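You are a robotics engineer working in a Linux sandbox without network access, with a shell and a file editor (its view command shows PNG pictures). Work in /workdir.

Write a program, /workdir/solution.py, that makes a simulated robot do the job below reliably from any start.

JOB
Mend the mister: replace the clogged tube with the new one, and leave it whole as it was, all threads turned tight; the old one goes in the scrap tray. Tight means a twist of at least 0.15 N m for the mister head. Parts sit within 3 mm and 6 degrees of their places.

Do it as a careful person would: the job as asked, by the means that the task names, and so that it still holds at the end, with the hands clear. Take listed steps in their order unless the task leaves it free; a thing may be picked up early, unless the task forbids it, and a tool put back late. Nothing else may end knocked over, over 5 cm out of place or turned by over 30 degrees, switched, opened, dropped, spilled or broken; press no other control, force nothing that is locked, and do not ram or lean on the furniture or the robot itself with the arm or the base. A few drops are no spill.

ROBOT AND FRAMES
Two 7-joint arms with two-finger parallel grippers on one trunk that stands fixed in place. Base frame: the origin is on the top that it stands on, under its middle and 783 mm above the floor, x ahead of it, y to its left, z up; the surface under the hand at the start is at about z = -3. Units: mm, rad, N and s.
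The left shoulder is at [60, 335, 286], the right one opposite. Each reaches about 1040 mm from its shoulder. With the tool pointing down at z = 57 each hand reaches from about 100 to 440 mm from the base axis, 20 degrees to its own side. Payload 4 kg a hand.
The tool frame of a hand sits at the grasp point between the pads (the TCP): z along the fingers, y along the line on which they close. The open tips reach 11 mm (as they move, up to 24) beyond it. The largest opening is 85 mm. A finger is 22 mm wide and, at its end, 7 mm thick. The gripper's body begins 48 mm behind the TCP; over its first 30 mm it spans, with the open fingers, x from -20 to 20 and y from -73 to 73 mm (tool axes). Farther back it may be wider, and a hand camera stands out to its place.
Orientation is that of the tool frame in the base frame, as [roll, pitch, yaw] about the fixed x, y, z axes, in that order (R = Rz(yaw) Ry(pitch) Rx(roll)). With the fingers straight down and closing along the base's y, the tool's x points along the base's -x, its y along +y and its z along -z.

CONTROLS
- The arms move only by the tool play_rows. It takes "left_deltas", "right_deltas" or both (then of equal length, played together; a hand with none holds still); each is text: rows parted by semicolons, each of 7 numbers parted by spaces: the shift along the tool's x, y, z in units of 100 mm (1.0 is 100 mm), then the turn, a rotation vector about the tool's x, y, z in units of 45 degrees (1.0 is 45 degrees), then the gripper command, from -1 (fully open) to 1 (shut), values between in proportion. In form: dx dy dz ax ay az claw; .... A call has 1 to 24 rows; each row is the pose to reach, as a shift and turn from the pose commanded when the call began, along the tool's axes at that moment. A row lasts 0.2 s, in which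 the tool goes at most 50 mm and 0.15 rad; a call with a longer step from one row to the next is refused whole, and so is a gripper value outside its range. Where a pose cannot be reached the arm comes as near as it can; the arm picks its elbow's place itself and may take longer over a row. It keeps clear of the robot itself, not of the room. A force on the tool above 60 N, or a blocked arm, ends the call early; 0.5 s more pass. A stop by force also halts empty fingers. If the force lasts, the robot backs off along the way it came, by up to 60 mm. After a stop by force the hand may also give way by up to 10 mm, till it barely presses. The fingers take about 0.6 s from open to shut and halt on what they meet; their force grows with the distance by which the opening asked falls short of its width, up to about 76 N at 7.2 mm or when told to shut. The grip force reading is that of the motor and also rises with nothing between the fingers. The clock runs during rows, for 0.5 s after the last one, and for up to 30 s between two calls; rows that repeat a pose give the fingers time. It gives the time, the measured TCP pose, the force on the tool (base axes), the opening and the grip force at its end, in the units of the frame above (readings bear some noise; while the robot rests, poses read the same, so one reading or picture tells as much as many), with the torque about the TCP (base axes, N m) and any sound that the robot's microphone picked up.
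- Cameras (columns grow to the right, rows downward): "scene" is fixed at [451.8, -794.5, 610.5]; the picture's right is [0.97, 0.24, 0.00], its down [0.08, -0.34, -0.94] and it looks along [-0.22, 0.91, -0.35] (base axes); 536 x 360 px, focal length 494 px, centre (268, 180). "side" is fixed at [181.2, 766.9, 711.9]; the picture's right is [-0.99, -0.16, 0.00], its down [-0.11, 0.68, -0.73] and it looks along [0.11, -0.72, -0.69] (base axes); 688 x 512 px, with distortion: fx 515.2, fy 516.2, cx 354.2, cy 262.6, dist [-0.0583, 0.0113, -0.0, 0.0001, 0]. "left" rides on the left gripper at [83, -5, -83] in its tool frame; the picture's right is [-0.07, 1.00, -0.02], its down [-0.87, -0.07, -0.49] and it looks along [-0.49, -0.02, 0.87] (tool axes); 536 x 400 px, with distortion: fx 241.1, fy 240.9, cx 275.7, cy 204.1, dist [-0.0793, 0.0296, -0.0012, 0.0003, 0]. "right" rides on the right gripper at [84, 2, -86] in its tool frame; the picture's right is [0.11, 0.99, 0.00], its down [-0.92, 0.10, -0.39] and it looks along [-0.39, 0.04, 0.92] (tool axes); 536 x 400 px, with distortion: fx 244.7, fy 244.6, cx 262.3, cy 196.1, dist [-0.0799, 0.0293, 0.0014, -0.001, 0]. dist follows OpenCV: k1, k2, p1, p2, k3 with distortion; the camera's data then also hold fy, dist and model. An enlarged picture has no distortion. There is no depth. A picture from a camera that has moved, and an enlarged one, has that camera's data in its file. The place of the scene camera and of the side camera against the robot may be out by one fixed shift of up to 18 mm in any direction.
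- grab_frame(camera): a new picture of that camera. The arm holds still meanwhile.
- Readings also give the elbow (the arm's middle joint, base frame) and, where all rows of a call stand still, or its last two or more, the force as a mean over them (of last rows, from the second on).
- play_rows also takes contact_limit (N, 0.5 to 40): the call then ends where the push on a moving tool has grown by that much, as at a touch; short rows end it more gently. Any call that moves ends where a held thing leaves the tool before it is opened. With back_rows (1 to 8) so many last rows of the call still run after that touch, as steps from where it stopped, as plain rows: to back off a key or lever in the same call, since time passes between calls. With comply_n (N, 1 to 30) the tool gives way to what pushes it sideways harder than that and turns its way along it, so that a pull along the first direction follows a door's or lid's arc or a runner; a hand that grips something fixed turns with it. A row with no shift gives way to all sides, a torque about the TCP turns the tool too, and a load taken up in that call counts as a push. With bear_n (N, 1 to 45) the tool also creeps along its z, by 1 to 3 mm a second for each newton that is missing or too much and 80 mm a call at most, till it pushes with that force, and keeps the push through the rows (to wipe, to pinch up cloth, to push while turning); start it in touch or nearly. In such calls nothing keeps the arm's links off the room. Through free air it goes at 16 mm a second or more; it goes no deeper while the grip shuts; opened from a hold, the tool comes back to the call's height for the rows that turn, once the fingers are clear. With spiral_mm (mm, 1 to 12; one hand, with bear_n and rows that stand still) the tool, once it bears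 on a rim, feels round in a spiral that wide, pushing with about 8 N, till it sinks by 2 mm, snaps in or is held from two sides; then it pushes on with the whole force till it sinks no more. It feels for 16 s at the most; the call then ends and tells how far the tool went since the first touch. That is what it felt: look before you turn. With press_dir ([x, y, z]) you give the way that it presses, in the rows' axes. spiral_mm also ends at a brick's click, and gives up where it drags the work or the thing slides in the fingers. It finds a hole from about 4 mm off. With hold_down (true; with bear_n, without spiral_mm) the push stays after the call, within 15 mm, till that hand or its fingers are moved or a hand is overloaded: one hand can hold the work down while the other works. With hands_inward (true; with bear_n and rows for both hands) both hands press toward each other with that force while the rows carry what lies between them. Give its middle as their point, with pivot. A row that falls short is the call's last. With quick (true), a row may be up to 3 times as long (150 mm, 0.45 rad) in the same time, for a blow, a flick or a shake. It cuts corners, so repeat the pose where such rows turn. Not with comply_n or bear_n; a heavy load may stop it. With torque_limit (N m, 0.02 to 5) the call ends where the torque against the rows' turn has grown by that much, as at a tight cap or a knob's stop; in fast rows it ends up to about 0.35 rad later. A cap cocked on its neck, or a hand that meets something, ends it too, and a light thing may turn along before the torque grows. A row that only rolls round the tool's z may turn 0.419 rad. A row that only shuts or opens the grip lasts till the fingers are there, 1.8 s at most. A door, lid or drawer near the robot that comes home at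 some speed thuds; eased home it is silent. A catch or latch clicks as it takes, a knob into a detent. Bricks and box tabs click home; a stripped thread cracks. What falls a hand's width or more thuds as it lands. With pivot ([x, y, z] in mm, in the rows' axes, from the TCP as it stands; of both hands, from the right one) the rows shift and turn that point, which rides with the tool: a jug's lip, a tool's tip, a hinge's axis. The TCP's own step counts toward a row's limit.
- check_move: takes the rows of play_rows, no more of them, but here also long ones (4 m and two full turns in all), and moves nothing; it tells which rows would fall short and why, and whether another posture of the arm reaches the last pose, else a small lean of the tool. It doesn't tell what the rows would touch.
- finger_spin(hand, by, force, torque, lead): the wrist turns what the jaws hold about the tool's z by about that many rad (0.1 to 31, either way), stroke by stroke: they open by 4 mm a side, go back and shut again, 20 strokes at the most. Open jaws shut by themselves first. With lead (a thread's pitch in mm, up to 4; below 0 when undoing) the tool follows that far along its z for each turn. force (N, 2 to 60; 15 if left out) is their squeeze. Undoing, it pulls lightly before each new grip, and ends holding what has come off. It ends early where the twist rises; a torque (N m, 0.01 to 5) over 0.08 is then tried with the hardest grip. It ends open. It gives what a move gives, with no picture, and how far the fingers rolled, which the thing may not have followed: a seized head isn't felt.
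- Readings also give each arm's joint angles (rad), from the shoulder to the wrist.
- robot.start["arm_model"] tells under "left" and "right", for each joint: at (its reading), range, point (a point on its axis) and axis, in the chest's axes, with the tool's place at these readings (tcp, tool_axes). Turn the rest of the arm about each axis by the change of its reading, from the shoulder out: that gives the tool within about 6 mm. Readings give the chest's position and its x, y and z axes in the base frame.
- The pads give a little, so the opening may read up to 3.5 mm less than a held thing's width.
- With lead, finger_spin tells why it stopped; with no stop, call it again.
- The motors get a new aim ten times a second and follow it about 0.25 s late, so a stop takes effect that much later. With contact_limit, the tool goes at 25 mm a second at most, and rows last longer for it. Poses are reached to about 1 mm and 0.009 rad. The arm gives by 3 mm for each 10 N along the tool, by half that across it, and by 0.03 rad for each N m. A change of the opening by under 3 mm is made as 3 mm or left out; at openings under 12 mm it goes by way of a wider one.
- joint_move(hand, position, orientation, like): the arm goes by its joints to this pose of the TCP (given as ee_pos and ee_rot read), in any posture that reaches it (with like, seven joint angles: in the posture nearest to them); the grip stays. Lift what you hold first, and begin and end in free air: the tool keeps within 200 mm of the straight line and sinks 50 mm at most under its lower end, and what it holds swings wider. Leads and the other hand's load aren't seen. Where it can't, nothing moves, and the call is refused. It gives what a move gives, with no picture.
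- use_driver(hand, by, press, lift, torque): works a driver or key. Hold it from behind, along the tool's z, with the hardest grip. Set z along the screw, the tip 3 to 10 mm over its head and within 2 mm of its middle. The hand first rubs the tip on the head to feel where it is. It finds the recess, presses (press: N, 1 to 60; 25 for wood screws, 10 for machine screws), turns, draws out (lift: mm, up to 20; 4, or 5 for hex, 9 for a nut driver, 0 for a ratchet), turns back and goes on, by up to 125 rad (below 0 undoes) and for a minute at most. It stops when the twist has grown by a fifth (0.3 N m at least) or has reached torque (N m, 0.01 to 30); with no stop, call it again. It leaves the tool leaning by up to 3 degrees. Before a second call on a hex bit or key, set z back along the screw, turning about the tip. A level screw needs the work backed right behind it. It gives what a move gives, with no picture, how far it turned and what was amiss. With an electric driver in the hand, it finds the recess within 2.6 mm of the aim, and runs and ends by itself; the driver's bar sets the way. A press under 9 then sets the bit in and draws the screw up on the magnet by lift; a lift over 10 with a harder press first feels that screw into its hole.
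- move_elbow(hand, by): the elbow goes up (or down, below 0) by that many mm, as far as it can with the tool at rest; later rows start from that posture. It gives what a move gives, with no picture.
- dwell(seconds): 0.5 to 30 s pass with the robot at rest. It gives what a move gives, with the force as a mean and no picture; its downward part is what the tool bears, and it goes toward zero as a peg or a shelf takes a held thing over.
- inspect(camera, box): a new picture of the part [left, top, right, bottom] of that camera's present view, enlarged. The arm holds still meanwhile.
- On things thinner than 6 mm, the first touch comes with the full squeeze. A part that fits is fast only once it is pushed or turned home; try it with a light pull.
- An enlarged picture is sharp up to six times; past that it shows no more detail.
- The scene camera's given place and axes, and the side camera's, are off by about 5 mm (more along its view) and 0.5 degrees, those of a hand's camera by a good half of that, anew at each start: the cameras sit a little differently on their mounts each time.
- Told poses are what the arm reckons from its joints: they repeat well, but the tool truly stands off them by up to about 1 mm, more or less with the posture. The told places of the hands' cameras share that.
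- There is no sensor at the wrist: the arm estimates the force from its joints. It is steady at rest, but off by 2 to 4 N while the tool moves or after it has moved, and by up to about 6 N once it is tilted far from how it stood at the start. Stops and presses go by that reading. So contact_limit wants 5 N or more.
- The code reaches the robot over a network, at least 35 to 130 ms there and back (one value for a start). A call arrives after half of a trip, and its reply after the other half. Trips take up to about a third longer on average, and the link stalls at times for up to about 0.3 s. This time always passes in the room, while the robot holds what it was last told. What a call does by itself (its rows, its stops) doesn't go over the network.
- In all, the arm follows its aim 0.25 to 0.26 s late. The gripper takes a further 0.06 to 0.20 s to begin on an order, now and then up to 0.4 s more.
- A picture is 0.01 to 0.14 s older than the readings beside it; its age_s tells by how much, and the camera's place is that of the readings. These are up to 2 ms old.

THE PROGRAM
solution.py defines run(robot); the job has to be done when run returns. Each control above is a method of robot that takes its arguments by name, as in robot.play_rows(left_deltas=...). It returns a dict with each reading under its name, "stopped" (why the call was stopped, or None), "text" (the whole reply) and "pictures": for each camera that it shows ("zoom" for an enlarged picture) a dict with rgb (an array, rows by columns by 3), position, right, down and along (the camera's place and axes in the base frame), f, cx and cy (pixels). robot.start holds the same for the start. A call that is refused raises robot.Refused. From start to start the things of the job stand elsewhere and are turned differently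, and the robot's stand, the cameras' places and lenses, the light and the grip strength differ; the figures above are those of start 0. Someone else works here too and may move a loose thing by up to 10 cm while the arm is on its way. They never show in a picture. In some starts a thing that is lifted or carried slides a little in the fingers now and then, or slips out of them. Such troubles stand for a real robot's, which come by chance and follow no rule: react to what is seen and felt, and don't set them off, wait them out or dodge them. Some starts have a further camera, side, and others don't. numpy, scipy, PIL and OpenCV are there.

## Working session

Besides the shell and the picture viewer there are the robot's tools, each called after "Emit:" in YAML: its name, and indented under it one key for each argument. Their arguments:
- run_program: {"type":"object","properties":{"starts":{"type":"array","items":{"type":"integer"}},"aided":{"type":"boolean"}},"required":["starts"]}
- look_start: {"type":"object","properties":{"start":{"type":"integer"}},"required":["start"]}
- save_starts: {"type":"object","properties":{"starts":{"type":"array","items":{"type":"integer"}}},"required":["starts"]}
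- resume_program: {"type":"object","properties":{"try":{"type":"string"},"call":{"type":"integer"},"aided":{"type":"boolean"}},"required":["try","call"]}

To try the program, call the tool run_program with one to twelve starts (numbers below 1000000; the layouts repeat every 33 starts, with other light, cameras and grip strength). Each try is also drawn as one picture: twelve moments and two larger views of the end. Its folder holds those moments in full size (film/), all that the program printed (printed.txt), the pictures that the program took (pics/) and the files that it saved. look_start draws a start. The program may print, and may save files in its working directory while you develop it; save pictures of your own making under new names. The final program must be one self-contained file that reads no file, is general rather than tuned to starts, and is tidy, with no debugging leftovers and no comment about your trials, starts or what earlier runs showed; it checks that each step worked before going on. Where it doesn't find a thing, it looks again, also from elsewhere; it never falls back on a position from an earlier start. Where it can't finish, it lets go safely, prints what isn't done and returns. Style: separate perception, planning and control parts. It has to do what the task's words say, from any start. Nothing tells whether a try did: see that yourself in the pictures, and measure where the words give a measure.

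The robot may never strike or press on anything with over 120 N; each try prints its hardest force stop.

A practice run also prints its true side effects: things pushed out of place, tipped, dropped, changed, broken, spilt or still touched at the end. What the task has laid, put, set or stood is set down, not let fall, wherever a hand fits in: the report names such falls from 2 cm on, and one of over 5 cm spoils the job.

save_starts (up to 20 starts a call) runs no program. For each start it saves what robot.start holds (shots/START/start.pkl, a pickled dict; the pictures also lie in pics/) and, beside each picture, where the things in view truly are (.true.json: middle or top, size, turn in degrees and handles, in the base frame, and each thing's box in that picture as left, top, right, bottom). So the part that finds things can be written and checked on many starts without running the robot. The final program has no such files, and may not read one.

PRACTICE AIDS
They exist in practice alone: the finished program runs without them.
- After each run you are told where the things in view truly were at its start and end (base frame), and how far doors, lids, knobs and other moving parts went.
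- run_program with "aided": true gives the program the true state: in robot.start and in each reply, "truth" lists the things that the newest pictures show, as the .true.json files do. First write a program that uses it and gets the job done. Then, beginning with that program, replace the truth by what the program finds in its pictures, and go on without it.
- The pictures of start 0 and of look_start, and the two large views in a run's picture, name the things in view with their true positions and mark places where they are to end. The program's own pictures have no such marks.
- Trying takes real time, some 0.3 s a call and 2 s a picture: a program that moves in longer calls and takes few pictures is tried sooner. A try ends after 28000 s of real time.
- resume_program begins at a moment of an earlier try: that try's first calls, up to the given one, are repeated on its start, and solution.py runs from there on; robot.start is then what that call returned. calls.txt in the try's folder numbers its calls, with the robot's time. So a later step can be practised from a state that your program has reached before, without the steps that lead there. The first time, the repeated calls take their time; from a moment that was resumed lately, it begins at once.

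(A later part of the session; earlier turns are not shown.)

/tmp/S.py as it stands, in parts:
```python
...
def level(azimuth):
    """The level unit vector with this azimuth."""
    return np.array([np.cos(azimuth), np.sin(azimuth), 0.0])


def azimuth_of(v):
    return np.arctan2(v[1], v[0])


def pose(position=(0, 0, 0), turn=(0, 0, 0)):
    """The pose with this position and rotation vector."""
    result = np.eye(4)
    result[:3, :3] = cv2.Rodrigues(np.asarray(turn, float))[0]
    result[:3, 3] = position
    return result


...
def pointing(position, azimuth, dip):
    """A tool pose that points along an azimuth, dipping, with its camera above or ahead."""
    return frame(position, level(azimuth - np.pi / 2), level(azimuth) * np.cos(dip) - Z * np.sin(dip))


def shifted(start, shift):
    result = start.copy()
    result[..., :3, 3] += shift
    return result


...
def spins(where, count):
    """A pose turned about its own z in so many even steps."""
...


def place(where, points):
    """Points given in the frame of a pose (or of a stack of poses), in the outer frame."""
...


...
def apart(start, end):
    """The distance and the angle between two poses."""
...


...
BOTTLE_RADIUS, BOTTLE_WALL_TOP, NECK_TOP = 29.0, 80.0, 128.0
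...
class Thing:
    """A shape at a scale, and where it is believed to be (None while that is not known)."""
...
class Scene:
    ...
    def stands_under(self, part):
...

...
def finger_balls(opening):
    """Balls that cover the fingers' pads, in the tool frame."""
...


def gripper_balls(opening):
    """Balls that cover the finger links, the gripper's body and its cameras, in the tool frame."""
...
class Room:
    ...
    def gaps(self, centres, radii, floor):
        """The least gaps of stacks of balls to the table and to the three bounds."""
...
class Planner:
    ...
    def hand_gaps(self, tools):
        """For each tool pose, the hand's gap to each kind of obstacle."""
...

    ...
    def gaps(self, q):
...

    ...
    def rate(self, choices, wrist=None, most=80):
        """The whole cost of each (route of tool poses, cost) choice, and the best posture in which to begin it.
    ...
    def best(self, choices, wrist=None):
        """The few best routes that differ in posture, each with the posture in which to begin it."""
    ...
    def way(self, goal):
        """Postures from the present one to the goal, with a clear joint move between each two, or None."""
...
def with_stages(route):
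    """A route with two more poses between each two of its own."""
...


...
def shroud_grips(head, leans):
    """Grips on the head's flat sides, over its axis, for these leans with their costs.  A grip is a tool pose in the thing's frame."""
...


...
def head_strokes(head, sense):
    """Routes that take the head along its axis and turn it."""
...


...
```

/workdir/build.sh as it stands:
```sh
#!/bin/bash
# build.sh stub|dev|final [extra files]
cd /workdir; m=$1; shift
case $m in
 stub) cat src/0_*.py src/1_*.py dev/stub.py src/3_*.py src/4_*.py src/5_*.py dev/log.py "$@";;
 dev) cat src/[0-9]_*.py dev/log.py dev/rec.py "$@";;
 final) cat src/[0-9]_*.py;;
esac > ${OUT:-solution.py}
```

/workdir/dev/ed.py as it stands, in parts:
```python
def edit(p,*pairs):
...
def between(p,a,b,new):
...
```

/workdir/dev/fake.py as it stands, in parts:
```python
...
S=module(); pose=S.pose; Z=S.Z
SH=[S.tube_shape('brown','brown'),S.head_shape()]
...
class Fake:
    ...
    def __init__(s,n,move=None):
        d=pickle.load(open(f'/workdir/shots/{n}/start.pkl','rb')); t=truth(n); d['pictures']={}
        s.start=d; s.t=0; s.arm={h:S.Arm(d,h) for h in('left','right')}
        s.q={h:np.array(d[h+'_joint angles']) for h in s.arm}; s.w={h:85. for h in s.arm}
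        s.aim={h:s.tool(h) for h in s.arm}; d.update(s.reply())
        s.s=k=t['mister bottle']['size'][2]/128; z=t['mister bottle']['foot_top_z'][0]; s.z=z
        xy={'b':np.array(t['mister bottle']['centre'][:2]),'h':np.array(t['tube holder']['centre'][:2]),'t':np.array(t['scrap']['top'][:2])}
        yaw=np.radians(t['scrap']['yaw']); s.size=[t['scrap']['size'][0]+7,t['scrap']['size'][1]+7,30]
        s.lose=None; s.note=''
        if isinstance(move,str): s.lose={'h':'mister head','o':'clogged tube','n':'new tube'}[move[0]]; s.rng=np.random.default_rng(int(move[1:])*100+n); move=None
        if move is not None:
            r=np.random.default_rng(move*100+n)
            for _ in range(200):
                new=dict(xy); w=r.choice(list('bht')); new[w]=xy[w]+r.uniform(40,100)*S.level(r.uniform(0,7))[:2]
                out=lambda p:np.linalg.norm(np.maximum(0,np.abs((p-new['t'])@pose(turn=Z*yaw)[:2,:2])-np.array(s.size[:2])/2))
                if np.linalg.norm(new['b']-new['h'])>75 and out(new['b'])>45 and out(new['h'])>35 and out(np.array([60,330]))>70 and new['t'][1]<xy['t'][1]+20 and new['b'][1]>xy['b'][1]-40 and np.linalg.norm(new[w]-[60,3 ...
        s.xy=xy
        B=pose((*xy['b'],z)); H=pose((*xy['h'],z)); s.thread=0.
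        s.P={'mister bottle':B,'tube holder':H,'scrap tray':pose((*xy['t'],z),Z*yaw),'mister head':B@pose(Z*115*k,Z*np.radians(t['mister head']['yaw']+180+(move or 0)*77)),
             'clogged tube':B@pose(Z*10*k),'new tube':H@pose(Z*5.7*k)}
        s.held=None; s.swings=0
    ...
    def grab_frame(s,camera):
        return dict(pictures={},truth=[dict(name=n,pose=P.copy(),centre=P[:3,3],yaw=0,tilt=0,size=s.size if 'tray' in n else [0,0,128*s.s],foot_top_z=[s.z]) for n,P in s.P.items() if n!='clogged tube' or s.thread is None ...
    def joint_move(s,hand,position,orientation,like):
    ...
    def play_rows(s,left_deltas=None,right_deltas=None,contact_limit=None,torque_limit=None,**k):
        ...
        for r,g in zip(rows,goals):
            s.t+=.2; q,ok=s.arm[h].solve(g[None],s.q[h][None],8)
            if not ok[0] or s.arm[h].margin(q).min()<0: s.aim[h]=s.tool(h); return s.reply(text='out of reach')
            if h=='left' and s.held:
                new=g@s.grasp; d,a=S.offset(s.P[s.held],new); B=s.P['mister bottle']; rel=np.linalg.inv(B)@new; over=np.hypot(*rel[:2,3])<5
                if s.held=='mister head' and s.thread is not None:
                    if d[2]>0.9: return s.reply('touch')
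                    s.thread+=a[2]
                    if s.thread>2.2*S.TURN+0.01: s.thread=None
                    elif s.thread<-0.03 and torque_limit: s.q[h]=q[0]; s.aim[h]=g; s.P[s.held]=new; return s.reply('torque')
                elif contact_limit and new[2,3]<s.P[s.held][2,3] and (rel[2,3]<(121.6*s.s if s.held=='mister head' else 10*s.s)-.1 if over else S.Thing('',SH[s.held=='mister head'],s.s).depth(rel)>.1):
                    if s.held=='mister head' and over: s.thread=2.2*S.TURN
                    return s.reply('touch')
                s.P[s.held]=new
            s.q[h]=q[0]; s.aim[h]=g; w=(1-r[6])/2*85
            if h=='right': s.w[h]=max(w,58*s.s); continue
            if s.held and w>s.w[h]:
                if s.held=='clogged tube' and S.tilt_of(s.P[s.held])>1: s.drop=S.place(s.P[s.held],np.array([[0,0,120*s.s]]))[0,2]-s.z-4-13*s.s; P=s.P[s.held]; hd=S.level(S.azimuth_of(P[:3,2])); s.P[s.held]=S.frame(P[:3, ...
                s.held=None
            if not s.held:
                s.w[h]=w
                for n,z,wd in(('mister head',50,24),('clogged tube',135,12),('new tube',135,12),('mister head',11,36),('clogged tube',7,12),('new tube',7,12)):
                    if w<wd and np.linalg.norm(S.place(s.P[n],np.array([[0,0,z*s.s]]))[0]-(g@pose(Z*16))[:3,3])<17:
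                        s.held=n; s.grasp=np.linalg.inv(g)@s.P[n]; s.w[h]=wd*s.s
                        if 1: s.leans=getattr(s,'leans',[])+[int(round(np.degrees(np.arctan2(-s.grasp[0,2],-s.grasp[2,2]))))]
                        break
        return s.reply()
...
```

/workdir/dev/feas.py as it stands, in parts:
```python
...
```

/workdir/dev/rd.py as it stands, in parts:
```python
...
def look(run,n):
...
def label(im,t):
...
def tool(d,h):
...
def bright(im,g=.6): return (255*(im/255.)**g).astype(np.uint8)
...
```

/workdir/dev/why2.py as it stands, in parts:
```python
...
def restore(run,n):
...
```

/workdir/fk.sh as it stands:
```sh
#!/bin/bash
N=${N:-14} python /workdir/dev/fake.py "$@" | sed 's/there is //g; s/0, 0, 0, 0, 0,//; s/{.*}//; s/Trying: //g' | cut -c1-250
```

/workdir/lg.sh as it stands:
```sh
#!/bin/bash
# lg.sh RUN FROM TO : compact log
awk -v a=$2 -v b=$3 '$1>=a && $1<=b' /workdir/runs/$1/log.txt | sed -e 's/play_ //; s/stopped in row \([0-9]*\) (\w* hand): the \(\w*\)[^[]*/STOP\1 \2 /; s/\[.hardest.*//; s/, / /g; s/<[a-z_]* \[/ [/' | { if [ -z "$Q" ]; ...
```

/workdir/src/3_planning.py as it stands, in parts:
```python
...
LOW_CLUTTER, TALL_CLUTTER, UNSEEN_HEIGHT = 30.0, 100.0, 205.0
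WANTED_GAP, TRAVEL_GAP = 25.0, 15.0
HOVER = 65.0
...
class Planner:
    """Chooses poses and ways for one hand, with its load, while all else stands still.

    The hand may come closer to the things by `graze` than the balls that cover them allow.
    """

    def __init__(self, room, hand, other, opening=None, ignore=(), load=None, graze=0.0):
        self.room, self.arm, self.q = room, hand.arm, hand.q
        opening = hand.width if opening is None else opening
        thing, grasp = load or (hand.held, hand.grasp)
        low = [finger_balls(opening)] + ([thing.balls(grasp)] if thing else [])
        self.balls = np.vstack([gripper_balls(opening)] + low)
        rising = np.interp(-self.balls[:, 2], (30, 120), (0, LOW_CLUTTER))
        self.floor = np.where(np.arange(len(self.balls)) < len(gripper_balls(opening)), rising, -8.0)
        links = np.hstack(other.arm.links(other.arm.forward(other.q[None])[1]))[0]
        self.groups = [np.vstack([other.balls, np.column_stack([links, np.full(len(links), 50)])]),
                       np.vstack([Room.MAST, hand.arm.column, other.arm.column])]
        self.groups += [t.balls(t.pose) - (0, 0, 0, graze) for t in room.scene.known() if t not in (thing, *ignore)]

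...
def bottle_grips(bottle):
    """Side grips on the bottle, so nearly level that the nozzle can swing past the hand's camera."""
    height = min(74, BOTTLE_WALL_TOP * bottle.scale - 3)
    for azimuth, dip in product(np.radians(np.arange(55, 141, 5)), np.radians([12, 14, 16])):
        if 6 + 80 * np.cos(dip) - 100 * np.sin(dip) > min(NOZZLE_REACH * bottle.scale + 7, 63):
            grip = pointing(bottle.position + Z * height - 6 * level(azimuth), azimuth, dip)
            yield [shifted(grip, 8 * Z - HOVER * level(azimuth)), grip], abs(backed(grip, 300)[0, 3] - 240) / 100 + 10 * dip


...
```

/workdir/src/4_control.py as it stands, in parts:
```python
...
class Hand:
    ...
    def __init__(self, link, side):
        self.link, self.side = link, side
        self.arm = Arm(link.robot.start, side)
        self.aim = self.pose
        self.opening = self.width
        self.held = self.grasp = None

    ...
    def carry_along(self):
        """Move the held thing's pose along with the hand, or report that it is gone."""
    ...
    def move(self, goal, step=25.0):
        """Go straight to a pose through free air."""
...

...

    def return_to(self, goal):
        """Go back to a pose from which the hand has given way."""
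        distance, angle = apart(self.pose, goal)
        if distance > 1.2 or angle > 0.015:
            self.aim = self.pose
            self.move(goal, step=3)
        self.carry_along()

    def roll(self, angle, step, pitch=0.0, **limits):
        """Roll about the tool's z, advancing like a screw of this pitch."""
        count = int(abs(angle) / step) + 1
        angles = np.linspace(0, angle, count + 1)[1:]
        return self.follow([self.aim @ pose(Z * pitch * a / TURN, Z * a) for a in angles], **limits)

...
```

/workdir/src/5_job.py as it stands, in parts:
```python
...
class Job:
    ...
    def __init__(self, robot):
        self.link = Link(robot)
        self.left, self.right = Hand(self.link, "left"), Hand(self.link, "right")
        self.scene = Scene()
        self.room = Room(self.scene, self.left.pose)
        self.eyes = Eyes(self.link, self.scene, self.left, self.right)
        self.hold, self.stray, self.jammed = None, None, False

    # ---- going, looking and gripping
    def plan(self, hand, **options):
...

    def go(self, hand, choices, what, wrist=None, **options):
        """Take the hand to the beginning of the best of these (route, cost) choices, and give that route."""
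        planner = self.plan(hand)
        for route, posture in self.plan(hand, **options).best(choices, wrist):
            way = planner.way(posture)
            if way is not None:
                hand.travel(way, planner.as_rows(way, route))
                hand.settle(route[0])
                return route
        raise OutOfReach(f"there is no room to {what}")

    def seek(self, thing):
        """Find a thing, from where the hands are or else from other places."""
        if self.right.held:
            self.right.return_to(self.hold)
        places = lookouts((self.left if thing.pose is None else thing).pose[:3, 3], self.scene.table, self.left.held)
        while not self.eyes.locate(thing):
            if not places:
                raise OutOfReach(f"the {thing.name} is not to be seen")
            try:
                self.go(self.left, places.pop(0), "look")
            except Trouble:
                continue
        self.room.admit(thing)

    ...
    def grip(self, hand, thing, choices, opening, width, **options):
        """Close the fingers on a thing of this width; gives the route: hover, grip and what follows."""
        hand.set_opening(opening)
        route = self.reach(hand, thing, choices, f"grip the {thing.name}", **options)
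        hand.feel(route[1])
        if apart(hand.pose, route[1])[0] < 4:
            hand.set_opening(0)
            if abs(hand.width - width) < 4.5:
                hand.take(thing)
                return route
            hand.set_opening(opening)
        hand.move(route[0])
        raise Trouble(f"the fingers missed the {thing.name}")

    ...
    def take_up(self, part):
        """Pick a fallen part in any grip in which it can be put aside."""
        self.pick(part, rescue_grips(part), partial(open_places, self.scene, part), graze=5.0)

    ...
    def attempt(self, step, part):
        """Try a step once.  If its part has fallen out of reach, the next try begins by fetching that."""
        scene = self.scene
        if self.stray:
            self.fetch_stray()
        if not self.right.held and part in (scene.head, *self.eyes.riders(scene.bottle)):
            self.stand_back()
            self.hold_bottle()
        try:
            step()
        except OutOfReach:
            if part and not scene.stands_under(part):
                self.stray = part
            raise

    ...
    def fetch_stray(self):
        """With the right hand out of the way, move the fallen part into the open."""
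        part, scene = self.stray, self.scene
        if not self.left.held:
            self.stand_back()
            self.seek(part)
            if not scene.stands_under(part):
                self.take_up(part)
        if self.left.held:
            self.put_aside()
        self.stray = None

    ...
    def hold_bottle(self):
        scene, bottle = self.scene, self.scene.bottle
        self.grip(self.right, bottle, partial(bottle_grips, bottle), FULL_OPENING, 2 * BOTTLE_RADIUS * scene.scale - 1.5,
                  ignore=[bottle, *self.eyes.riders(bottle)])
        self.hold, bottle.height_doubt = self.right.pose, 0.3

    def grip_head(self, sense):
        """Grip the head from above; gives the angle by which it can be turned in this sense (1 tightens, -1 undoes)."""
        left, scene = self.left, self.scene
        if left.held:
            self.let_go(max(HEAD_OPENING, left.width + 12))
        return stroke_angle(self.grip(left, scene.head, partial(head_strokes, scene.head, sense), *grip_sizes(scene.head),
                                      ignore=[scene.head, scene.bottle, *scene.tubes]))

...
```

```bash
cd /workdir; cat dev/sum.py; cat dev/rd.py | head -50; cat dev/log.py
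```

```text
"""summary of dev runs: python dev/sum.py GLOB"""
import sys,glob,re
for r in sorted(glob.glob('/workdir/runs/'+sys.argv[1]+'*')):
    L=open(r+'/log.txt').read().split('\n'); see=open(r+'/see.txt').read().split('\n')
    mz=lambda l:[float(v) for v in re.search(r'Mz (\S+) (\S+)',l).groups()]
    k=[i for i,l in enumerate(L) if 'tighten_by' in l]
    tw=''
    if k:
        a=mz(L[k[-1]]); b=mz(L[k[-1]+1]); tw='twist L%.2f R%.2f'%(a[0]-b[0],b[1]-a[1])
    push=[l for l in L if 'feel<fit_new' in l]; pf=[re.search(r'F \[[^]]*, (\S+)\]',l).group(1) for l in push]
    ch=[re.findall(r' d(\S+)',l) for l in see if ' check ' in l]
    low=min((float(re.findall(r' (\d\.\d\d)/\d+ (?:d|new)',l)[-1]),l.split('|')[0][:34]) for l in see if re.findall(r' (\d\.\d\d)/\d+ (?:d|new)',l))
    print(r.split('/')[-1],'undo',sum('roll<unscrew' in l for l in L),'spirals',[l.split('put_in<')[1][:3] for l in L if 'feel_round' in l],tw,'push',pf,'grasp',*[c[0] if c else '-' for c in ch],'low',*low)
import pickle,glob,sys,cv2,numpy as np
sys.path.insert(0,'/workdir/dev')
from vis import save
def look(run,n):
    d=pickle.load(open(f'/workdir/runs/{run}/look{n:03d}.pkl','rb'))
    for p in d['pics'].values(): p['rgb']=cv2.imdecode(p['rgb'],1)
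    return d
def count(run): return len(glob.glob(f'/workdir/runs/{run}/look*.pkl'))
def label(im,t):
    im=im.copy(); cv2.putText(im,t,(3,14),0,.45,(255,255,0),1,cv2.LINE_AA); return im
RUNS=sorted(f.split('/')[-2] for f in glob.glob('/workdir/runs/01[2345]*/look001.pkl'))
def module(*parts):
    import types
    S=types.ModuleType('S'); src=''.join(open(f).read() for p in parts for f in sorted(glob.glob(f'/workdir/src/{p}_*.py')))
    open('/tmp/S.py','w').write(src); exec(compile(src,'/tmp/S.py','exec'),S.__dict__); return S
def tool(d,h):
    from scipy.spatial.transform import Rotation
    T=np.eye(4); T[:3,3]=d['readings'][h+'_ee_pos']; T[:3,:3]=Rotation.from_euler('xyz',d['readings'][h+'_ee_rot']).as_matrix(); return T
def bright(im,g=.6): return (255*(im/255.)**g).astype(np.uint8)
NAMES={'mister bottle':'bottle','mister head':'head','new tube':'new_tube','clogged tube':'old_tube','tube holder':'holder','scrap tray':'tray'}
def true_scale(run):
    from vis import truth
    t=truth(int(run.split('start')[1])) if int(run.split('start')[1])<40 else look(run,1)['truth']
    return (t['mister bottle']['size'][2]+t['new tube']['size'][2]+t['tube holder']['size'][2])/(128+139+86)
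def true_pose(S,d,name,s):
    t=d['truth'].get(name)
    if t is None: return None
    c,yaw,tilt=np.array(t['centre'],float),np.radians(t['yaw']),t['tilt']; Z=S.Z
    if name=='mister bottle': return S.pose(c-Z*64*s)
    if name=='tube holder': return S.pose(c-Z*43*s)
    if name=='scrap tray': return S.pose(c-Z*t['size'][2]/2,Z*yaw)
    if name=='mister head': return S.pose(c,Z*(yaw+np.pi))@S.pose(np.array([-14.75,0,-30])*s)
    if tilt<10: return S.pose(c-Z*69.5*s)
    B=d['belief'][name].copy(); B[:3,3]=c-B[:3,2]*69.5*s; return B

# ===== call log (development)
_call = Link.call
def _logged(self, control, **arguments):
    f = open('log.txt', 'a')
    self.n = getattr(self, 'n', 0) + 1
    import inspect as _i
    who = [fr.function for fr in _i.stack(0)[1:9] if fr.function not in ('follow', '_logged', '_keeping', 'run', '<module>', '<lambda>', '<listcomp>', '<dictcomp>', 'main')][:4]
    try:
        r = _call(self, control, **arguments)
    except Trouble as e:
        print(self.n, control, who, 'REFUSED', e, file=f); self.n -= 1; raise
    if control not in ('grab_frame', 'inspect'):
        h = arguments.get('hand') or ('left' if 'left_deltas' in arguments else 'right')
        o = 'right' if h == 'left' else 'left'
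        extra = {k: (v.count(';') + 1 if isinstance(v, str) else v) for k, v in arguments.items() if k not in ('like', 'position', 'orientation', 'hand')}
        notes = [l for l in r['text'].split('\n') if not l.startswith(('left', 'right', 'chest', 't:'))]
        print(self.n, 't', r['t'], control[:5], '<'.join(who), list(extra.values()), h[0].upper(), r[h + '_ee_pos'], 'F', r[h + '_contact_force'], 'Mz', r[h + '_moment'][2], r[o + '_moment'][2],
              'w', r[h + '_grip_width'], 'q', np.round(r[h + '_joint angles'], 1).tolist(), r['stopped'] or '', notes or '', file=f)
    else:
        print(self.n, control, arguments, file=open('looks.txt', 'a'))
    return r
Link.call = _logged
```

```bash
cd /workdir; W=130 ./lg.sh 024_start3013 1 270 | grep " R \[" | cut -c1-120; grep -c return_to runs/024_*/log.txt | tr '\n' ' '; cat > /tmp/w.py <<'EOF'
import sys; sys.path.insert(0,'/workdir/dev')
from why2 import *
np.set_printoptions(precision=2)
j,d=restore('024_start3013',29); sc=j.scene
ig=[sc.head,sc.bottle,*sc.tubes]
P=j.plan(j.left,ignore=ig); ch=list(S.head_strokes(sc.head,1))
c,q=P.rate(ch); print(c); print(q)
R=np.array([S.with_stages(r) for r,_ in ch]); print(P.hand_gaps(R.reshape(-1,4,4)).reshape(len(R),-1,8).min(1).round())
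Q=j.plan(j.left); print('now',j.left.q,Q.gaps(j.left.q[None]).round())
for r,p in P.best(ch): print(p,Q.gaps(p[None]).round(),Q.way(p))
EOF
python /tmp/w.py
```

```text
1 t 5.3 joint move_joints<swing<swing [] R [673.2 -65.9 356.3] F [2.3 0.6 -1.8] Mz 0.03 0.0 w 85.1 q7 0.9  
2 t 10.1 joint move_joints<swing<swing [] R [299.9 -40.5 299.7] F [-0.1 -1.3 -0.1] Mz -0.24 -0.01 w 85.1 q7 -0.6  
3 t 10.9 move<settle<go [1] R [299.9 -40.3 299.6] F [-0.1 -1.2 -0.2] Mz -0.22 0.0 w 85.1 q7 -0.6  
8 t 32.3 joint move_joints<swing<travel [] R [268.0 86.2 77.7] F [-1.4 -0.1 0.4] Mz -0.34 0.12 w 85.1 q7 0.3  
9 t 33.1 move<settle<go [1] R [268.3 86.2 78.1] F [-1.4 -0.2 0.4] Mz -0.35 0.12 w 85.1 q7 0.3  
12 t 35.2 move<settle<reach [1] R [268.5 87.2 77.0] F [-1.1 -1.4 0.9] Mz -0.37 0.11 w 85.1 q7 0.3  
13 t 38.6 feel<grip<hold_bottle [14 8.0] R [257.4 151.0 69.0] F [-0.8 0.1 -0.5] Mz -0.18 0.11 w 85.1 q7 0.3  
14 t 40.6 set_opening<grip<hold_bottle [3] R [257.5 150.6 69.2] F [-0.9 -0.2 -0.6] Mz -0.18 0.11 w 49.8 q7 0.3  
54 t 122.1 move<return_to<seek [1] R [258.0 151.5 71.1] F [-0.2 -0.9 4.0] Mz -0.11 -0.02 w 48.6 q7 0.3  
67 t 148.6 move<return_to<seek [1] R [257.2 152.0 71.1] F [-0.9 0.4 1.5] Mz -0.22 0.04 w 48.6 q7 0.3  
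86 t 178.7 move<return_to<seek [1] R [257.5 151.3 70.7] F [-1.4 -1.5 3.7] Mz -0.3 -0.11 w 48.6 q7 0.3  
89 t 180.0 move<return_to<seek [1] R [257.4 151.1 70.7] F [-1.6 -0.7 4.8] Mz -0.33 -0.11 w 48.6 q7 0.3  
96 t 188.2 move<return_to<seek [1] R [257.6 151.2 70.8] F [-1.4 1.0 8.7] Mz -0.27 -0.05 w 48.6 q7 0.3  
108 t 208.4 move<return_to<seek [1] R [257.4 150.6 71.1] F [-1.4 -2.4 12.1] Mz -0.22 0.07 w 48.6 q7 0.3  
120 t 219.6 move<return_to<seek [1] R [257.1 151.0 71.2] F [-0.8 -1.5 13.3] Mz -0.39 -0.08 w 48.6 q7 0.3  
123 t 221.0 move<return_to<seek [1] R [257.6 150.8 71.1] F [-0.4 -1.2 16.6] Mz -0.28 -0.07 w 48.6 q7 0.3  
129 t 234.4 move<return_to<seek [1] R [258.3 151.1 71.0] F [1.7 -3.3 22.2] Mz -0.03 0.03 w 48.6 q7 0.3  
139 t 252.0 move<return_to<seek [1] R [257.7 150.7 70.7] F [0.2 0.4 22.5] Mz -0.49 -0.12 w 48.6 q7 0.3  
152 t 268.4 move<return_to<seek [1] R [257.5 150.5 70.5] F [0.5 0.0 2.5] Mz -0.05 0.07 w 48.6 q7 0.3  
155 t 269.8 move<return_to<seek [1] R [257.6 150.7 70.6] F [-0.2 0.1 4.3] Mz -0.21 0.07 w 48.6 q7 0.3  
161 t 285.1 move<return_to<seek [1] R [257.5 151.1 70.8] F [0.6 0.4 5.9] Mz -0.05 0.03 w 48.6 q7 0.3  
172 t 304.8 move<return_to<seek [1] R [257.9 151.0 70.8] F [1.8 0.2 10.5] Mz -0.07 -0.03 w 48.6 q7 0.3  
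186 t 330.0 move<return_to<seek [1] R [257.4 150.8 70.8] F [-1.0 -2.2 4.3] Mz -0.39 0.04 w 48.6 q7 0.3  
197 t 355.3 move<return_to<seek [1] R [257.5 151.6 70.9] F [-1.5 0.5 5.3] Mz -0.4 0.07 w 48.6 q7 0.3  
209 t 379.3 move<return_to<seek [1] R [258.0 150.7 70.7] F [0.3 -0.8 9.0] Mz -0.37 0.16 w 48.6 q7 0.3  
222 t 415.0 move<return_to<seek [1] R [257.8 150.5 70.9] F [0.5 -1.3 11.8] Mz -0.22 0.05 w 48.6 q7 0.3  
233 t 442.7 move<return_to<seek [1] R [257.5 150.6 70.8] F [-0.5 -2.6 14.8] Mz -0.26 -0.03 w 48.6 q7 0.3  
236 t 444.0 move<return_to<seek [1] R [257.6 150.5 70.8] F [-2.1 -1.7 18.7] Mz -0.39 -0.02 w 48.6 q7 0.3  
239 t 445.4 move<return_to<seek [1] R [257.1 150.7 70.6] F [1.6 -5.4 19.6] Mz -0.05 -0.03 w 48.6 q7 0.3  
242 t 446.7 move<return_to<seek [1] R [257.1 150.8 70.5] F [0.6 -5.8 22.2] Mz -0.24 -0.04 w 48.6 q7 0.3  
249 t 458.5 move<return_to<seek [1] R [257.3 151.7 70.6] F [0.7 -2.8 23.2] Mz -0.2 -0.01 w 48.6 q7 0.3  
262 t 488.3 set_opening<release<clear_hands [3] R [257.0 150.9 69.3] F [-0.8 -1.6 -0.3] Mz -0.32 -0.21 w 85.1 q7 0.3  
263 t 490.0 move<clear_hands<stand_back [6] R [267.8 84.6 66.7] F [-0.6 0.3 -0.7] Mz -0.23 -0.21 w 85.1 q7 0.3  
264 t 492.6 travel<go<stand_back [10] R [299.6 -36.1 297.6] F [0.1 0.7 -1.2] Mz -0.19 -0.2 w 85.1 q7 -0.6  
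265 t 493.3 move<settle<go [1] R [298.3 -35.3 297.8] F [0.7 0.8 -0.4] Mz -0.04 -0.21 w 85.1 q7 -0.6  
266 t 494.1 move<settle<go [1] R [300.8 -39.9 304.4] F [-0.5 0.2 -0.9] Mz -0.38 -0.21 w 85.1 q7 -0.6  
runs/024_start3006/log.txt:3 runs/024_start3007/log.txt:3 runs/024_start3008/log.txt:2 runs/024_start3009/log.txt:2 runs/024_start3010/log.txt:2 runs/024_start3011/log.txt:0 runs/024_start3012/log.txt:1 runs/024_start3013/log.txt:23 runs/024_start3014/log.txt:1 runs/024_start3015/log.txt:2 runs/024_start3016/log.txt:1 runs/024_start3025/log.txt:1 [inf inf inf inf inf inf]
[[0. 0. 0. 0. 0. 0. 0.]
 [0. 0. 0. 0. 0. 0. 0.]
 [0. 0. 0. 0. 0. 0. 0.]
 [0. 0. 0. 0. 0. 0. 0.]
 [0. 0. 0. 0. 0. 0. 0.]
 [0. 0. 0. 0. 0. 0. 0.]]
[[152. 172. 204. 191.  -1. 123. 142. 128.]
 [152. 172. 204. 189.  -2. 135. 142. 128.]
 [152. 172. 204. 189.  -2. 135. 142. 128.]
 [152. 172. 170. 191.  -1.  94. 142. 128.]
 [152. 172. 168. 225.  -2.  94. 142. 128.]
 [152. 172. 187. 235.  -2.  94. 142. 128.]]
now [-0.54  0.49 -1.72  2.11  0.53  1.17  1.48] [[217. 204. 204. 237.  31. 135.  92. 179. 188.  49. 213.  77. 462. 437. -21. 247. 244. 238. 372. 431. 470. 327. 484. 356. 183. 471. -64. 283. 292. 144.]]
```

```bash
cd /workdir; ls runs/024_start3011 | grep -v look0; cat > /tmp/w.py <<'EOF'
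import glob,re,sys
sys.path.insert(0,'/workdir/dev')
import rd,numpy as np
out=[]
for r in sorted(glob.glob('/workdir/runs/0[12][0-9]_*')):
    try: L=open(r+'/log.txt').read().split('\n'); see=open(r+'/see.txt').read()
    except: continue
    w=[l for l in L if 'set_opening<grip<hold_bottle' in l]; s=re.search(r' s(\d\.\d+)',see)
    h=[l for l in L if 'set_opening<grip<grip_head' in l and float(re.search(r' w (\S+)',l).group(1))<30]
    if w and s:
        run=r.split('/')[-1]
        try: d=rd.look(run,4); dip=np.degrees(np.arcsin(-rd.tool(d,'right')[2,2]))
        except: dip=0
        w=float(re.search(r' w (\S+)',w[0]).group(1)); s=float(s.group(1))
        out.append((s,run,w,round(w-58*s,1),round(float(re.search(r' w (\S+)',h[0]).group(1))-24*s,1) if h else None,round(dip)))
for o in sorted(out): print(*o)
EOF
python /tmp/w.py | column -c 200
```

```text
calls.txt
film
film.png
log.txt
looks.txt
pics
printed.txt
see.txt
solution.pybash: column: command not found
Exception ignored on flushing sys.stdout:
BrokenPipeError: [Errno 32] Broken pipe
```

```bash
cd /workdir; cat > /tmp/w2.py <<'EOF'
import sys; sys.path.insert(0,'/workdir/dev')
from fake import *
for s in (0.9,0.925,1.0,1.08):
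  for dip in (10,12,14,16):
    a=np.radians(dip); h=min(74,80*s-3); R=S.pointing(Z*h-6*S.X,0,a)
    rb=S.gripper_balls(58*s); rb[:,:3]=S.place(R,rb[:,:3]); out=[]
    hd=S.Thing('',SH[1],s,pose(Z*113*s))
    for op in (48,44,24):
        lb=np.vstack([S.gripper_balls(op),S.finger_balls(op)]); g=next(S.shroud_grips(hd,{0:0}))[0]
        D=np.array([S.cdist(S.place(P@g,lb[:,:3]),rb[:,:3])-rb[:,3]-lb[:,3:] for P in S.spins(hd.pose,72)]); k=np.unravel_index(D.argmin(),D.shape)
        out.append('%d: %.1f %s|%s'%(op,D.min(),lb[k[1]].round().astype(int),k[2]))
    print(s,dip,*out)
EOF
python /tmp/w2.py
```

```text
0.9 10 48: 13.5 [ 10  46 -29  10]|24 44: 15.0 [ 10  44 -28  10]|24 24: 23.2 [ 10 -34 -26  10]|24
0.9 12 48: 9.1 [ 10  46 -29  10]|24 44: 10.6 [ 10 -44 -28  10]|24 24: 18.9 [ 10 -34 -26  10]|24
0.9 14 48: 4.7 [ 10  46 -29  10]|24 44: 6.2 [ 10  44 -28  10]|24 24: 14.6 [ 10 -41 -41  10]|24
0.9 16 48: 0.3 [ 10  46 -29  10]|24 44: 1.8 [ 10 -44 -28  10]|24 24: 10.1 [ 10 -41 -41  10]|24
0.925 10 48: 14.3 [-10 -46 -29  10]|24 44: 15.8 [-10 -44 -28  10]|24 24: 23.8 [ 10 -34 -26  10]|24
0.925 12 48: 9.9 [ 10  46 -29  10]|24 44: 11.3 [-10 -44 -28  10]|24 24: 19.5 [ 10 -34 -26  10]|24
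0.925 14 48: 5.5 [ 10  46 -29  10]|24 44: 6.9 [ 10 -44 -28  10]|24 24: 15.2 [ 10 -34 -26  10]|24
0.925 16 48: 1.0 [ 10  46 -29  10]|24 44: 2.5 [ 10 -44 -28  10]|24 24: 10.9 [ 10 -34 -26  10]|24
1.0 10 48: 18.9 [-10 -46 -29  10]|24 44: 20.1 [ 10 -44 -28  10]|24 24: 27.2 [ 10 -34 -26  10]|24
1.0 12 48: 14.4 [-10 -46 -29  10]|24 44: 15.6 [ 10 -44 -28  10]|24 24: 22.8 [-10 -34 -26  10]|24
1.0 14 48: 9.9 [-10 -46 -29  10]|24 44: 11.1 [ 10 -44 -28  10]|24 24: 18.3 [ 10 -34 -26  10]|24
1.0 16 48: 5.4 [-10 -46 -29  10]|24 44: 6.6 [ 10 -44 -28  10]|24 24: 13.9 [ 10 -34 -26  10]|24
1.08 10 48: 27.1 [ 10  46 -29  10]|24 44: 28.0 [ 10 -44 -28  10]|24 24: 33.8 [-10 -34 -26  10]|24
1.08 12 48: 22.6 [ 10  46 -29  10]|24 44: 23.5 [ 10 -44 -28  10]|24 24: 29.3 [-10 -34 -26  10]|24
1.08 14 48: 18.2 [ 10  46 -29  10]|24 44: 19.1 [-10 -44 -28  10]|24 24: 24.8 [-10 -34 -26  10]|24
1.08 16 48: 13.9 [ 10  46 -29  10]|24 44: 14.7 [-10 -44 -28  10]|24 24: 20.4 [ 10 -34 -26  10]|24
```

```bash
cd /workdir; python /tmp/w.py | sed 's/_start/:/' | paste - - - | cut -c1-150; cat dev/stub.py
```

```text
0.925 024:3013 49.8 -3.9 -0.2 16	0.927 019:1 49.9 -3.9 0.2 16	0.927 023:1 49.9 -3.9 0.2 16
0.929 018:1018 50.5 -3.4 0.5 16	0.932 016:14 49.1 -5.0 -0.2 16	0.935 018:2014 51.4 -2.8 0.2 16
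0.94 015:14 49.1 -5.4 -0.4 14	0.942 018:1017 50.4 -4.2 -0.2 14	0.943 024:3025 50.0 -4.7 0.2 14
0.946 017:1015 51.5 -3.4 -0.4 14	0.947 023:22 50.0 -4.9 0.1 14	0.947 024:3011 48.8 -6.1 None 14
0.948 020:22 50.0 -5.0 0.0 14	0.948 020:5 49.6 -5.4 0.0 14	0.948 022:5 49.6 -5.4 None 0
0.957 018:1019 52.0 -3.5 -0.2 14	0.959 024:3008 52.7 -2.9 -0.1 14	0.966 015:3 55.2 -0.8 0.5 14
0.967 023:3 54.7 -1.4 0.5 14	0.97 017:1008 55.2 -1.1 -0.1 14	0.971 024:3014 55.6 -0.7 -0.1 14
0.977 020:3 55.2 -1.5 0.3 14	0.984 024:3006 55.1 -2.0 0.2 12	0.984 024:3012 56.4 -0.7 -0.0 14
0.985 016:15 55.2 -1.9 -0.4 14	0.986 017:1007 56.7 -0.5 -0.3 14	0.993 017:1009 56.8 -0.8 -0.1 14
1.001 018:2015 56.4 -1.7 0.1 14	1.007 019:2 55.9 -2.5 -0.3 14	1.011 017:1010 57.1 -1.5 -0.3 14
1.017 018:1022 57.9 -1.1 -0.1 14	1.02 018:1021 58.3 -0.9 -0.2 12	1.02 024:3016 58.8 -0.4 -0.2 12
1.022 024:3015 57.4 -1.9 -0.0 12	1.028 016:13 58.5 -1.1 0.0 12	1.033 019:4 59.2 -0.7 0.2 12
1.039 024:3007 59.3 -1.0 -0.2 12	1.042 017:1013 59.7 -0.7 -0.2 12	1.057 023:7 60.8 -0.5 -0.3 12
1.058 024:3010 60.8 -0.6 -0.2 12	1.059 017:1011 60.8 -0.6 0.2 12	1.064 017:1014 61.2 -0.5 -0.0 12
1.065 018:1016 60.0 -1.8 0.0 12	1.073 016:6 61.5 -0.7 0.2 12	1.073 024:3009 61.6 -0.6 -0.2 12
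1.078 018:2013 60.9 -1.6 -0.3 12	1.079 020:0 60.5 -2.1 -0.3 12	1.08 019:0 60.5 -2.1 -0.3 12
1.081 018:1020 59.9 -2.8 -0.4 12		

# ===== truth-fed perception (development)
import pickle, time
class Eyes:
    RECORD = True
    def __init__(self, link, scene, left, right):
        self.link, self.scene, self.left, self.right = link, scene, left, right
        self.count = 0
        self.names = {'mister bottle': scene.bottle, 'mister head': scene.head, 'new tube': scene.new_tube, 'clogged tube': scene.old_tube, 'tube holder': scene.holder, 'scrap tray': scene.tray}
        self.fixed = [c for c in ('scene', 'side') if c in link.robot.start['pictures']]
        self.stamp = None

    def look(self, thing):
        if self.stamp is not self.link.readings:
            self.truth, self.pics = {}, {}
            for cam in ['left', 'right'] + self.fixed:
                r = self.link.call('grab_frame', camera=cam)
                self.pics[cam] = r['pictures'].get(cam)
                self.truth.update({t['name']: t for t in r['truth']})
            self.stamp = self.link.readings
            if self.RECORD:
                self.count += 1
                pics = {c: dict(p, rgb=cv2.imencode('.png', p['rgb'])[1]) for c, p in self.pics.items()}
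                pickle.dump(dict(thing=thing.name, pics=pics, truth=self.truth, readings={k: v for k, v in self.link.readings.items() if k not in ('pictures', 'truth')},
                                 held=self.left.held and self.left.held.name, grasp=self.left.grasp, holding=bool(self.right.held),
                                 belief={t.name: t.pose for t in self.scene.known()}), open('look%03d.pkl' % self.count, 'wb'))
        return next((self.truth[n] for n, t in self.names.items() if t is thing and n in self.truth), None)

    def pose_of(self, thing, t):
        scene = self.scene
        c, yaw, tilt = np.array(t['centre'], float), np.radians(t['yaw']), np.radians(t['tilt'])
        if 'pose' in t:
            return t['pose']
        if thing in (scene.bottle, scene.holder):
            return pose((*c[:2], scene.table))
        if thing is scene.tray:
            if thing.pose is not None and np.cos(yaw - azimuth_of(thing.pose[:3, 0])) < 0:
                yaw += np.pi
            return pose((*c[:2], scene.table), Z * yaw)
        if thing is scene.head:
            if tilt > 0.1: print('HEAD TILTED', t)
            where = pose(c, Z * (yaw + np.pi)) @ pose(np.array([-14.75, 0, -30]) * thing.scale)
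            if np.hypot(*(where[:2, 3] - scene.bottle.position[:2])) < 3:
                where[:2, 3] = scene.bottle.position[:2]
            return where
        if tilt < 0.2:
            return pose(c - Z * TUBE_LENGTH / 2 * thing.scale)
        yaw = azimuth_of(thing.pose[:3, 2])
        axis = level(yaw) * np.cos(0.07) + Z * np.sin(0.07)
        return frame(c - axis * TUBE_LENGTH / 2 * thing.scale - 4 * Z, np.cross(level(yaw), Z), axis)

    def locate(self, thing):
        scene = self.scene
        if thing.name == 'mister':
            self.locate(scene.bottle); thing.pose, thing.scale = scene.bottle.pose, scene.scale; return True
        t = self.look(thing)
        if t is None:
            return False
        if thing is scene.bottle:
            scene.scale, scene.table = t['size'][2] / 128, t['foot_top_z'][0]
        if thing is scene.tray and thing.pose is None:
            thing.scale = t['size'] / TRAY_SIZE
        for n, other in self.names.items():
            if n in self.truth and other is not self.left.held and (other is thing or other.pose is not None):
                new = self.pose_of(other, self.truth[n])
                if other.pose is not None and apart(other.pose, new)[0] > 22:
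                    print('  t', self.link.readings['t'], n, 'moved', np.round(new[:3, 3] - other.position), 'tilt', self.truth[n]['tilt'])
                other.pose = new
                if other is self.right.held: self.right.take(other)
        return True

    def map_table(self):
        b = self.scene.bottle.position
        far, side = np.max([t.position[:2] for t in self.scene.known()], 0)
        self.scene.spots = np.array([(x, y, self.scene.table) for x in np.arange(130, far + 50, 15.) for y in np.arange(b[1], side + 15, 15.)]); self.scene.spot_flaws = 0

    def measure_mister(self): self.locate(self.scene.bottle)
    def align_bottle(self, tube): pass
    def measure_bottle(self, hand):
        bottle = self.scene.bottle
        t = self.look(bottle)
        bottle.pose = self.pose_of(bottle, t)
        hand.take(bottle)
        self.locate(self.scene.head)

    def check_grasp(self, hand):
        thing = hand.held
        t = self.look(thing)
        if t and self.RECORD:
            c = place(thing.pose, np.array([[14.75, 0, 30] if thing is self.scene.head else [0, 0, TUBE_LENGTH / 2]]) * thing.scale)[0]
            if np.linalg.norm(t['centre'] - c) > 3.5: print('  held', thing.name, 'off', np.round(t['centre'] - c, 1), 'tilt', t['tilt'], round(np.degrees(tilt_of(thing.pose))))

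    def riders(self, stand): return [p for p in self.scene.parts if stand in self.scene.stands_under(p)]
```

```bash
cd /workdir; python - <<'EOF'
import sys; sys.path.insert(0,'dev')
from rd import *
ims=[]
for run in ('024_start3013','024_start3014'):
    row=[]
    for n,c in ((3,'right'),(14,'right'),(13,'left')):
        d=look(run,n); row.append(label(cv2.resize(bright(d['pics'][c]['rgb']),None,fx=.75,fy=.75),f"{run} {n} {c} w{d['readings']['right_grip_width']}"))
    ims.append(np.hstack(row))
cv2.imwrite('/tmp/v.png',np.vstack(ims)[...,::-1])
EOF
```

```text
(no output)
```

View /tmp/v.png

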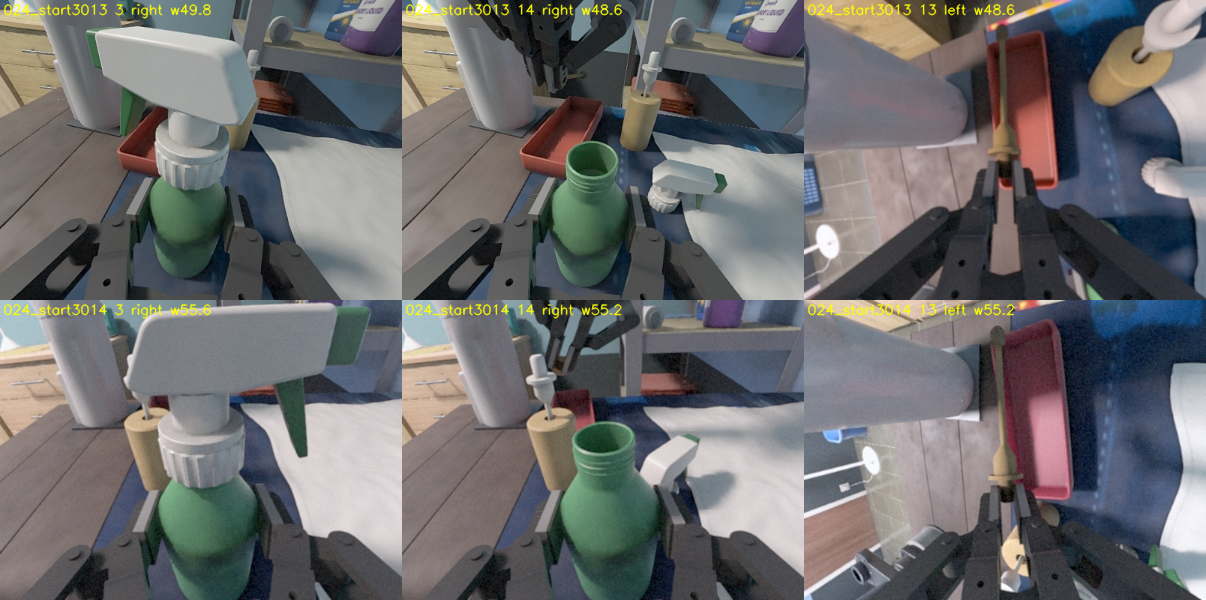

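```bash
cd /workdir; python - <<'EOF'
import sys; sys.path.insert(0,'dev')
from ed import *
edit('src/5_job.py',
 ("if abs(hand.width - width) < 4.5:","if abs(hand.width - width) < 2.5 + width / 6:"),
 ("2 * BOTTLE_RADIUS * scene.scale - 1.5,","2 * BOTTLE_RADIUS * scene.scale,"),
 ("        self.hold, bottle.height_doubt = self.right.pose, 0.3\n","        self.right.station, bottle.height_doubt = self.right.pose, 0.3\n"),
 ("        self.hold, self.stray, self.jammed = None, None, False\n","        self.stray, self.jammed = None, False\n"),
 ("            self.right.return_to(self.hold)\n","            self.right.keep_station()\n"),
 ("            right.return_to(self.hold)\n","            right.keep_station()\n"),
 ("ignore=[scene.head, scene.bottle, *scene.tubes]))","ignore=[scene.head, scene.bottle, *scene.tubes], graze=GRAZE))"),
 ("partial(open_places, self.scene, part), graze=5.0)","partial(open_places, self.scene, part), graze=GRAZE)"),
 ("""            if part and not scene.stands_under(part):
                self.stray = part
""","""            self.stray = part
"""),
 ('''"""Try a step once.  If its part has fallen out of reach, the next try begins by fetching that."""''','''"""Try a step once.  If its part is out of reach, the next try begins with both hands standing back."""'''),
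 ('''"""With the right hand out of the way, move the fallen part into the open."""''','''"""With the right hand out of the way, move the part into the open if it has fallen."""'''),
)
between('src/4_control.py','    def return_to(self, goal):','    def roll(','''    def keep_station(self):
        """Go back to the station if the hand has given way.  Where it gets to counts from then on, so no push builds up."""
        distance, angle = apart(self.pose, self.station)
        if distance > 1.2 or angle > 0.015:
            self.aim = self.pose
            self.move(self.station, step=3)
            self.station = self.pose
        self.carry_along()

''')
edit('src/4_control.py',("        self.aim = self.pose\n        self.opening = self.width\n","        self.aim = self.station = self.pose\n        self.opening = self.width\n"))
edit('src/3_planning.py',
 ("WANTED_GAP, TRAVEL_GAP = 25.0, 15.0","WANTED_GAP, TRAVEL_GAP, GRAZE = 25.0, 15.0, 5.0"),
 ("The hand may come closer to the things by `graze` than the balls that cover them allow.","The hand may come closer to the things and the other hand by `graze` than the balls that cover them allow."),
 ("self.groups = [np.vstack([other.balls, np.column_stack","self.groups = [np.vstack([other.balls - (0, 0, 0, graze), np.column_stack"),
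 ("np.radians([12, 14, 16])):","np.radians([12, 14])):"),
)
edit('dev/fake.py',
 ("        if isinstance(move,str): s.lose=","""        s.turns=2.2; s.slip=np.zeros(2); s.noise=0; s.nr=np.random.default_rng(n); hy=0
        if isinstance(move,str) and move[0]=='v':
            r=np.random.default_rng(int(move[1:])*100+n); k2=r.choice([.905,.92,1.085,r.uniform(.92,1.08)]); s.size=[(s.size[0]-7)*k2/k+7,s.size[1],30]; s.s=k=k2
            xy={a:b+r.uniform(-8,8,2) for a,b in xy.items()}; yaw+=r.uniform(-.1,.1); s.turns=r.uniform(2,2.6); s.slip=r.uniform(0,1,2)*(5,2); s.noise=.7; hy=r.uniform(0,360); move=None; s.note=f's={k:.2f}'
        if isinstance(move,str): s.lose="""),
 ("+(move or 0)*77","+hy+(move or 0)*77"),
 ("if s.thread>2.2*S.TURN+0.01","if s.thread>s.turns*S.TURN+0.01"),
 ("s.thread=2.2*S.TURN","s.thread=s.turns*S.TURN"),
 ("            if h=='right': s.w[h]=max(w,58*s.s); continue","""            if h=='right':
                if w<10 and s.w[h]>80:
                    for n in('mister bottle','mister head','clogged tube'): s.P[n]=S.shifted(s.P[n],-S.level(S.azimuth_of(g[:3,2]))*s.slip[0]-Z*s.slip[1])
                    s.slip=np.zeros(2)
                s.w[h]=max(w,58*s.s); continue"""),
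 ("dict(name=n,pose=P.copy(),","dict(name=n,pose=S.shifted(P,s.nr.normal(0,1,3)*s.noise*np.array([1,1,.5])),"),
)
EOF
grep -n "self.hold\b" src/*.py; (./fk.sh "range(33)" "['v1','v2','v3']" > /tmp/fk_v.txt 2>&1 &); for i in $(seq 56); do sleep 10; pgrep -f dev/fake.py >/dev/null || break; done; cat /tmp/fk_v.txt
```

```text
99 runs 18 with trouble 2 failed
18 v1 FAIL  t=305 cpu=8 swings=27 leans=[ 0] drop=-1 s=1.08 no room to grip the clogged tube.
18 v3 FAIL  t=275 cpu=8 swings=12 leans=[0, 0, 0, 0, 0] drop=-1 s=1.07 no room to grip the clogged tube.
t [340. 378. 603. 850.]; cpu [ 8. 10. 14. 23.]; swings [13. 19. 27. 37.]; drop [ 9. 18. 23. 28.]; 
```

```bash
cd /workdir; grep Trying /tmp/fake/all.txt | sed 's/leans=.*drop//; s/cpu=[0-9]* //; s/Trying: //g; s/there is //' | cut -c1-190
```

```text
7 v1 ok t=633 swings=26 =23 s=1.02 the mister head came tight before it was home.
8 v1 ok t=601 swings=20 =18 s=1.06 the mister head came tight before it was home.
17 v1 ok t=839 swings=36 =16 s=0.92 the mister head came tight before it was home.
18 v1 FAIL {'b': [286.0, 215.0], 'h': [330.0, 314.0], 't': [250.0, 383.0]} t=305 swings=27 =-1 s=1.08 no room to grip the clogged tube.
20 v1 ok t=822 swings=31 =15 s=0.91 the mister head came tight before it was home.
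30 v1 ok t=350 swings=16 =22 s=0.92 the left arm was stopped (out of reach).
7 v2 ok t=702 swings=28 =22 s=0.92 the mister head came tight before it was home.
8 v2 ok t=600 swings=26 =18 s=1.07 the mister head came tight before it was home.
10 v2 ok t=394 swings=24 =18 s=1.08 the left arm was stopped (out of reach).
17 v2 ok t=835 swings=37 =25 s=1.06 the mister head came tight before it was home.
18 v2 ok t=398 swings=16 =24 s=1.08 no room to grip the clogged tube.
20 v2 ok t=576 swings=27 =11 s=1.08 the mister head came tight before it was home.
6 v3 ok t=626 swings=25 =27 s=0.91 the mister head came tight before it was home.
8 v3 ok t=606 swings=22 =19 s=1.08 the mister head came tight before it was home.
17 v3 ok t=850 swings=33 =25 s=1.07 the mister head came tight before it was home.
18 v3 FAIL {'b': [297.0, 214.0], 'h': [329.0, 322.0], 't': [254.0, 376.0]} t=275 swings=12 =-1 s=1.07 no room to grip the clogged tube.
20 v3 ok t=815 swings=28 =15 s=0.92 the mister head came tight before it was home.
32 v3 ok t=620 swings=27 =28 s=0.92 the left arm was stopped (out of reach). the mister head came tight before it was home.
```

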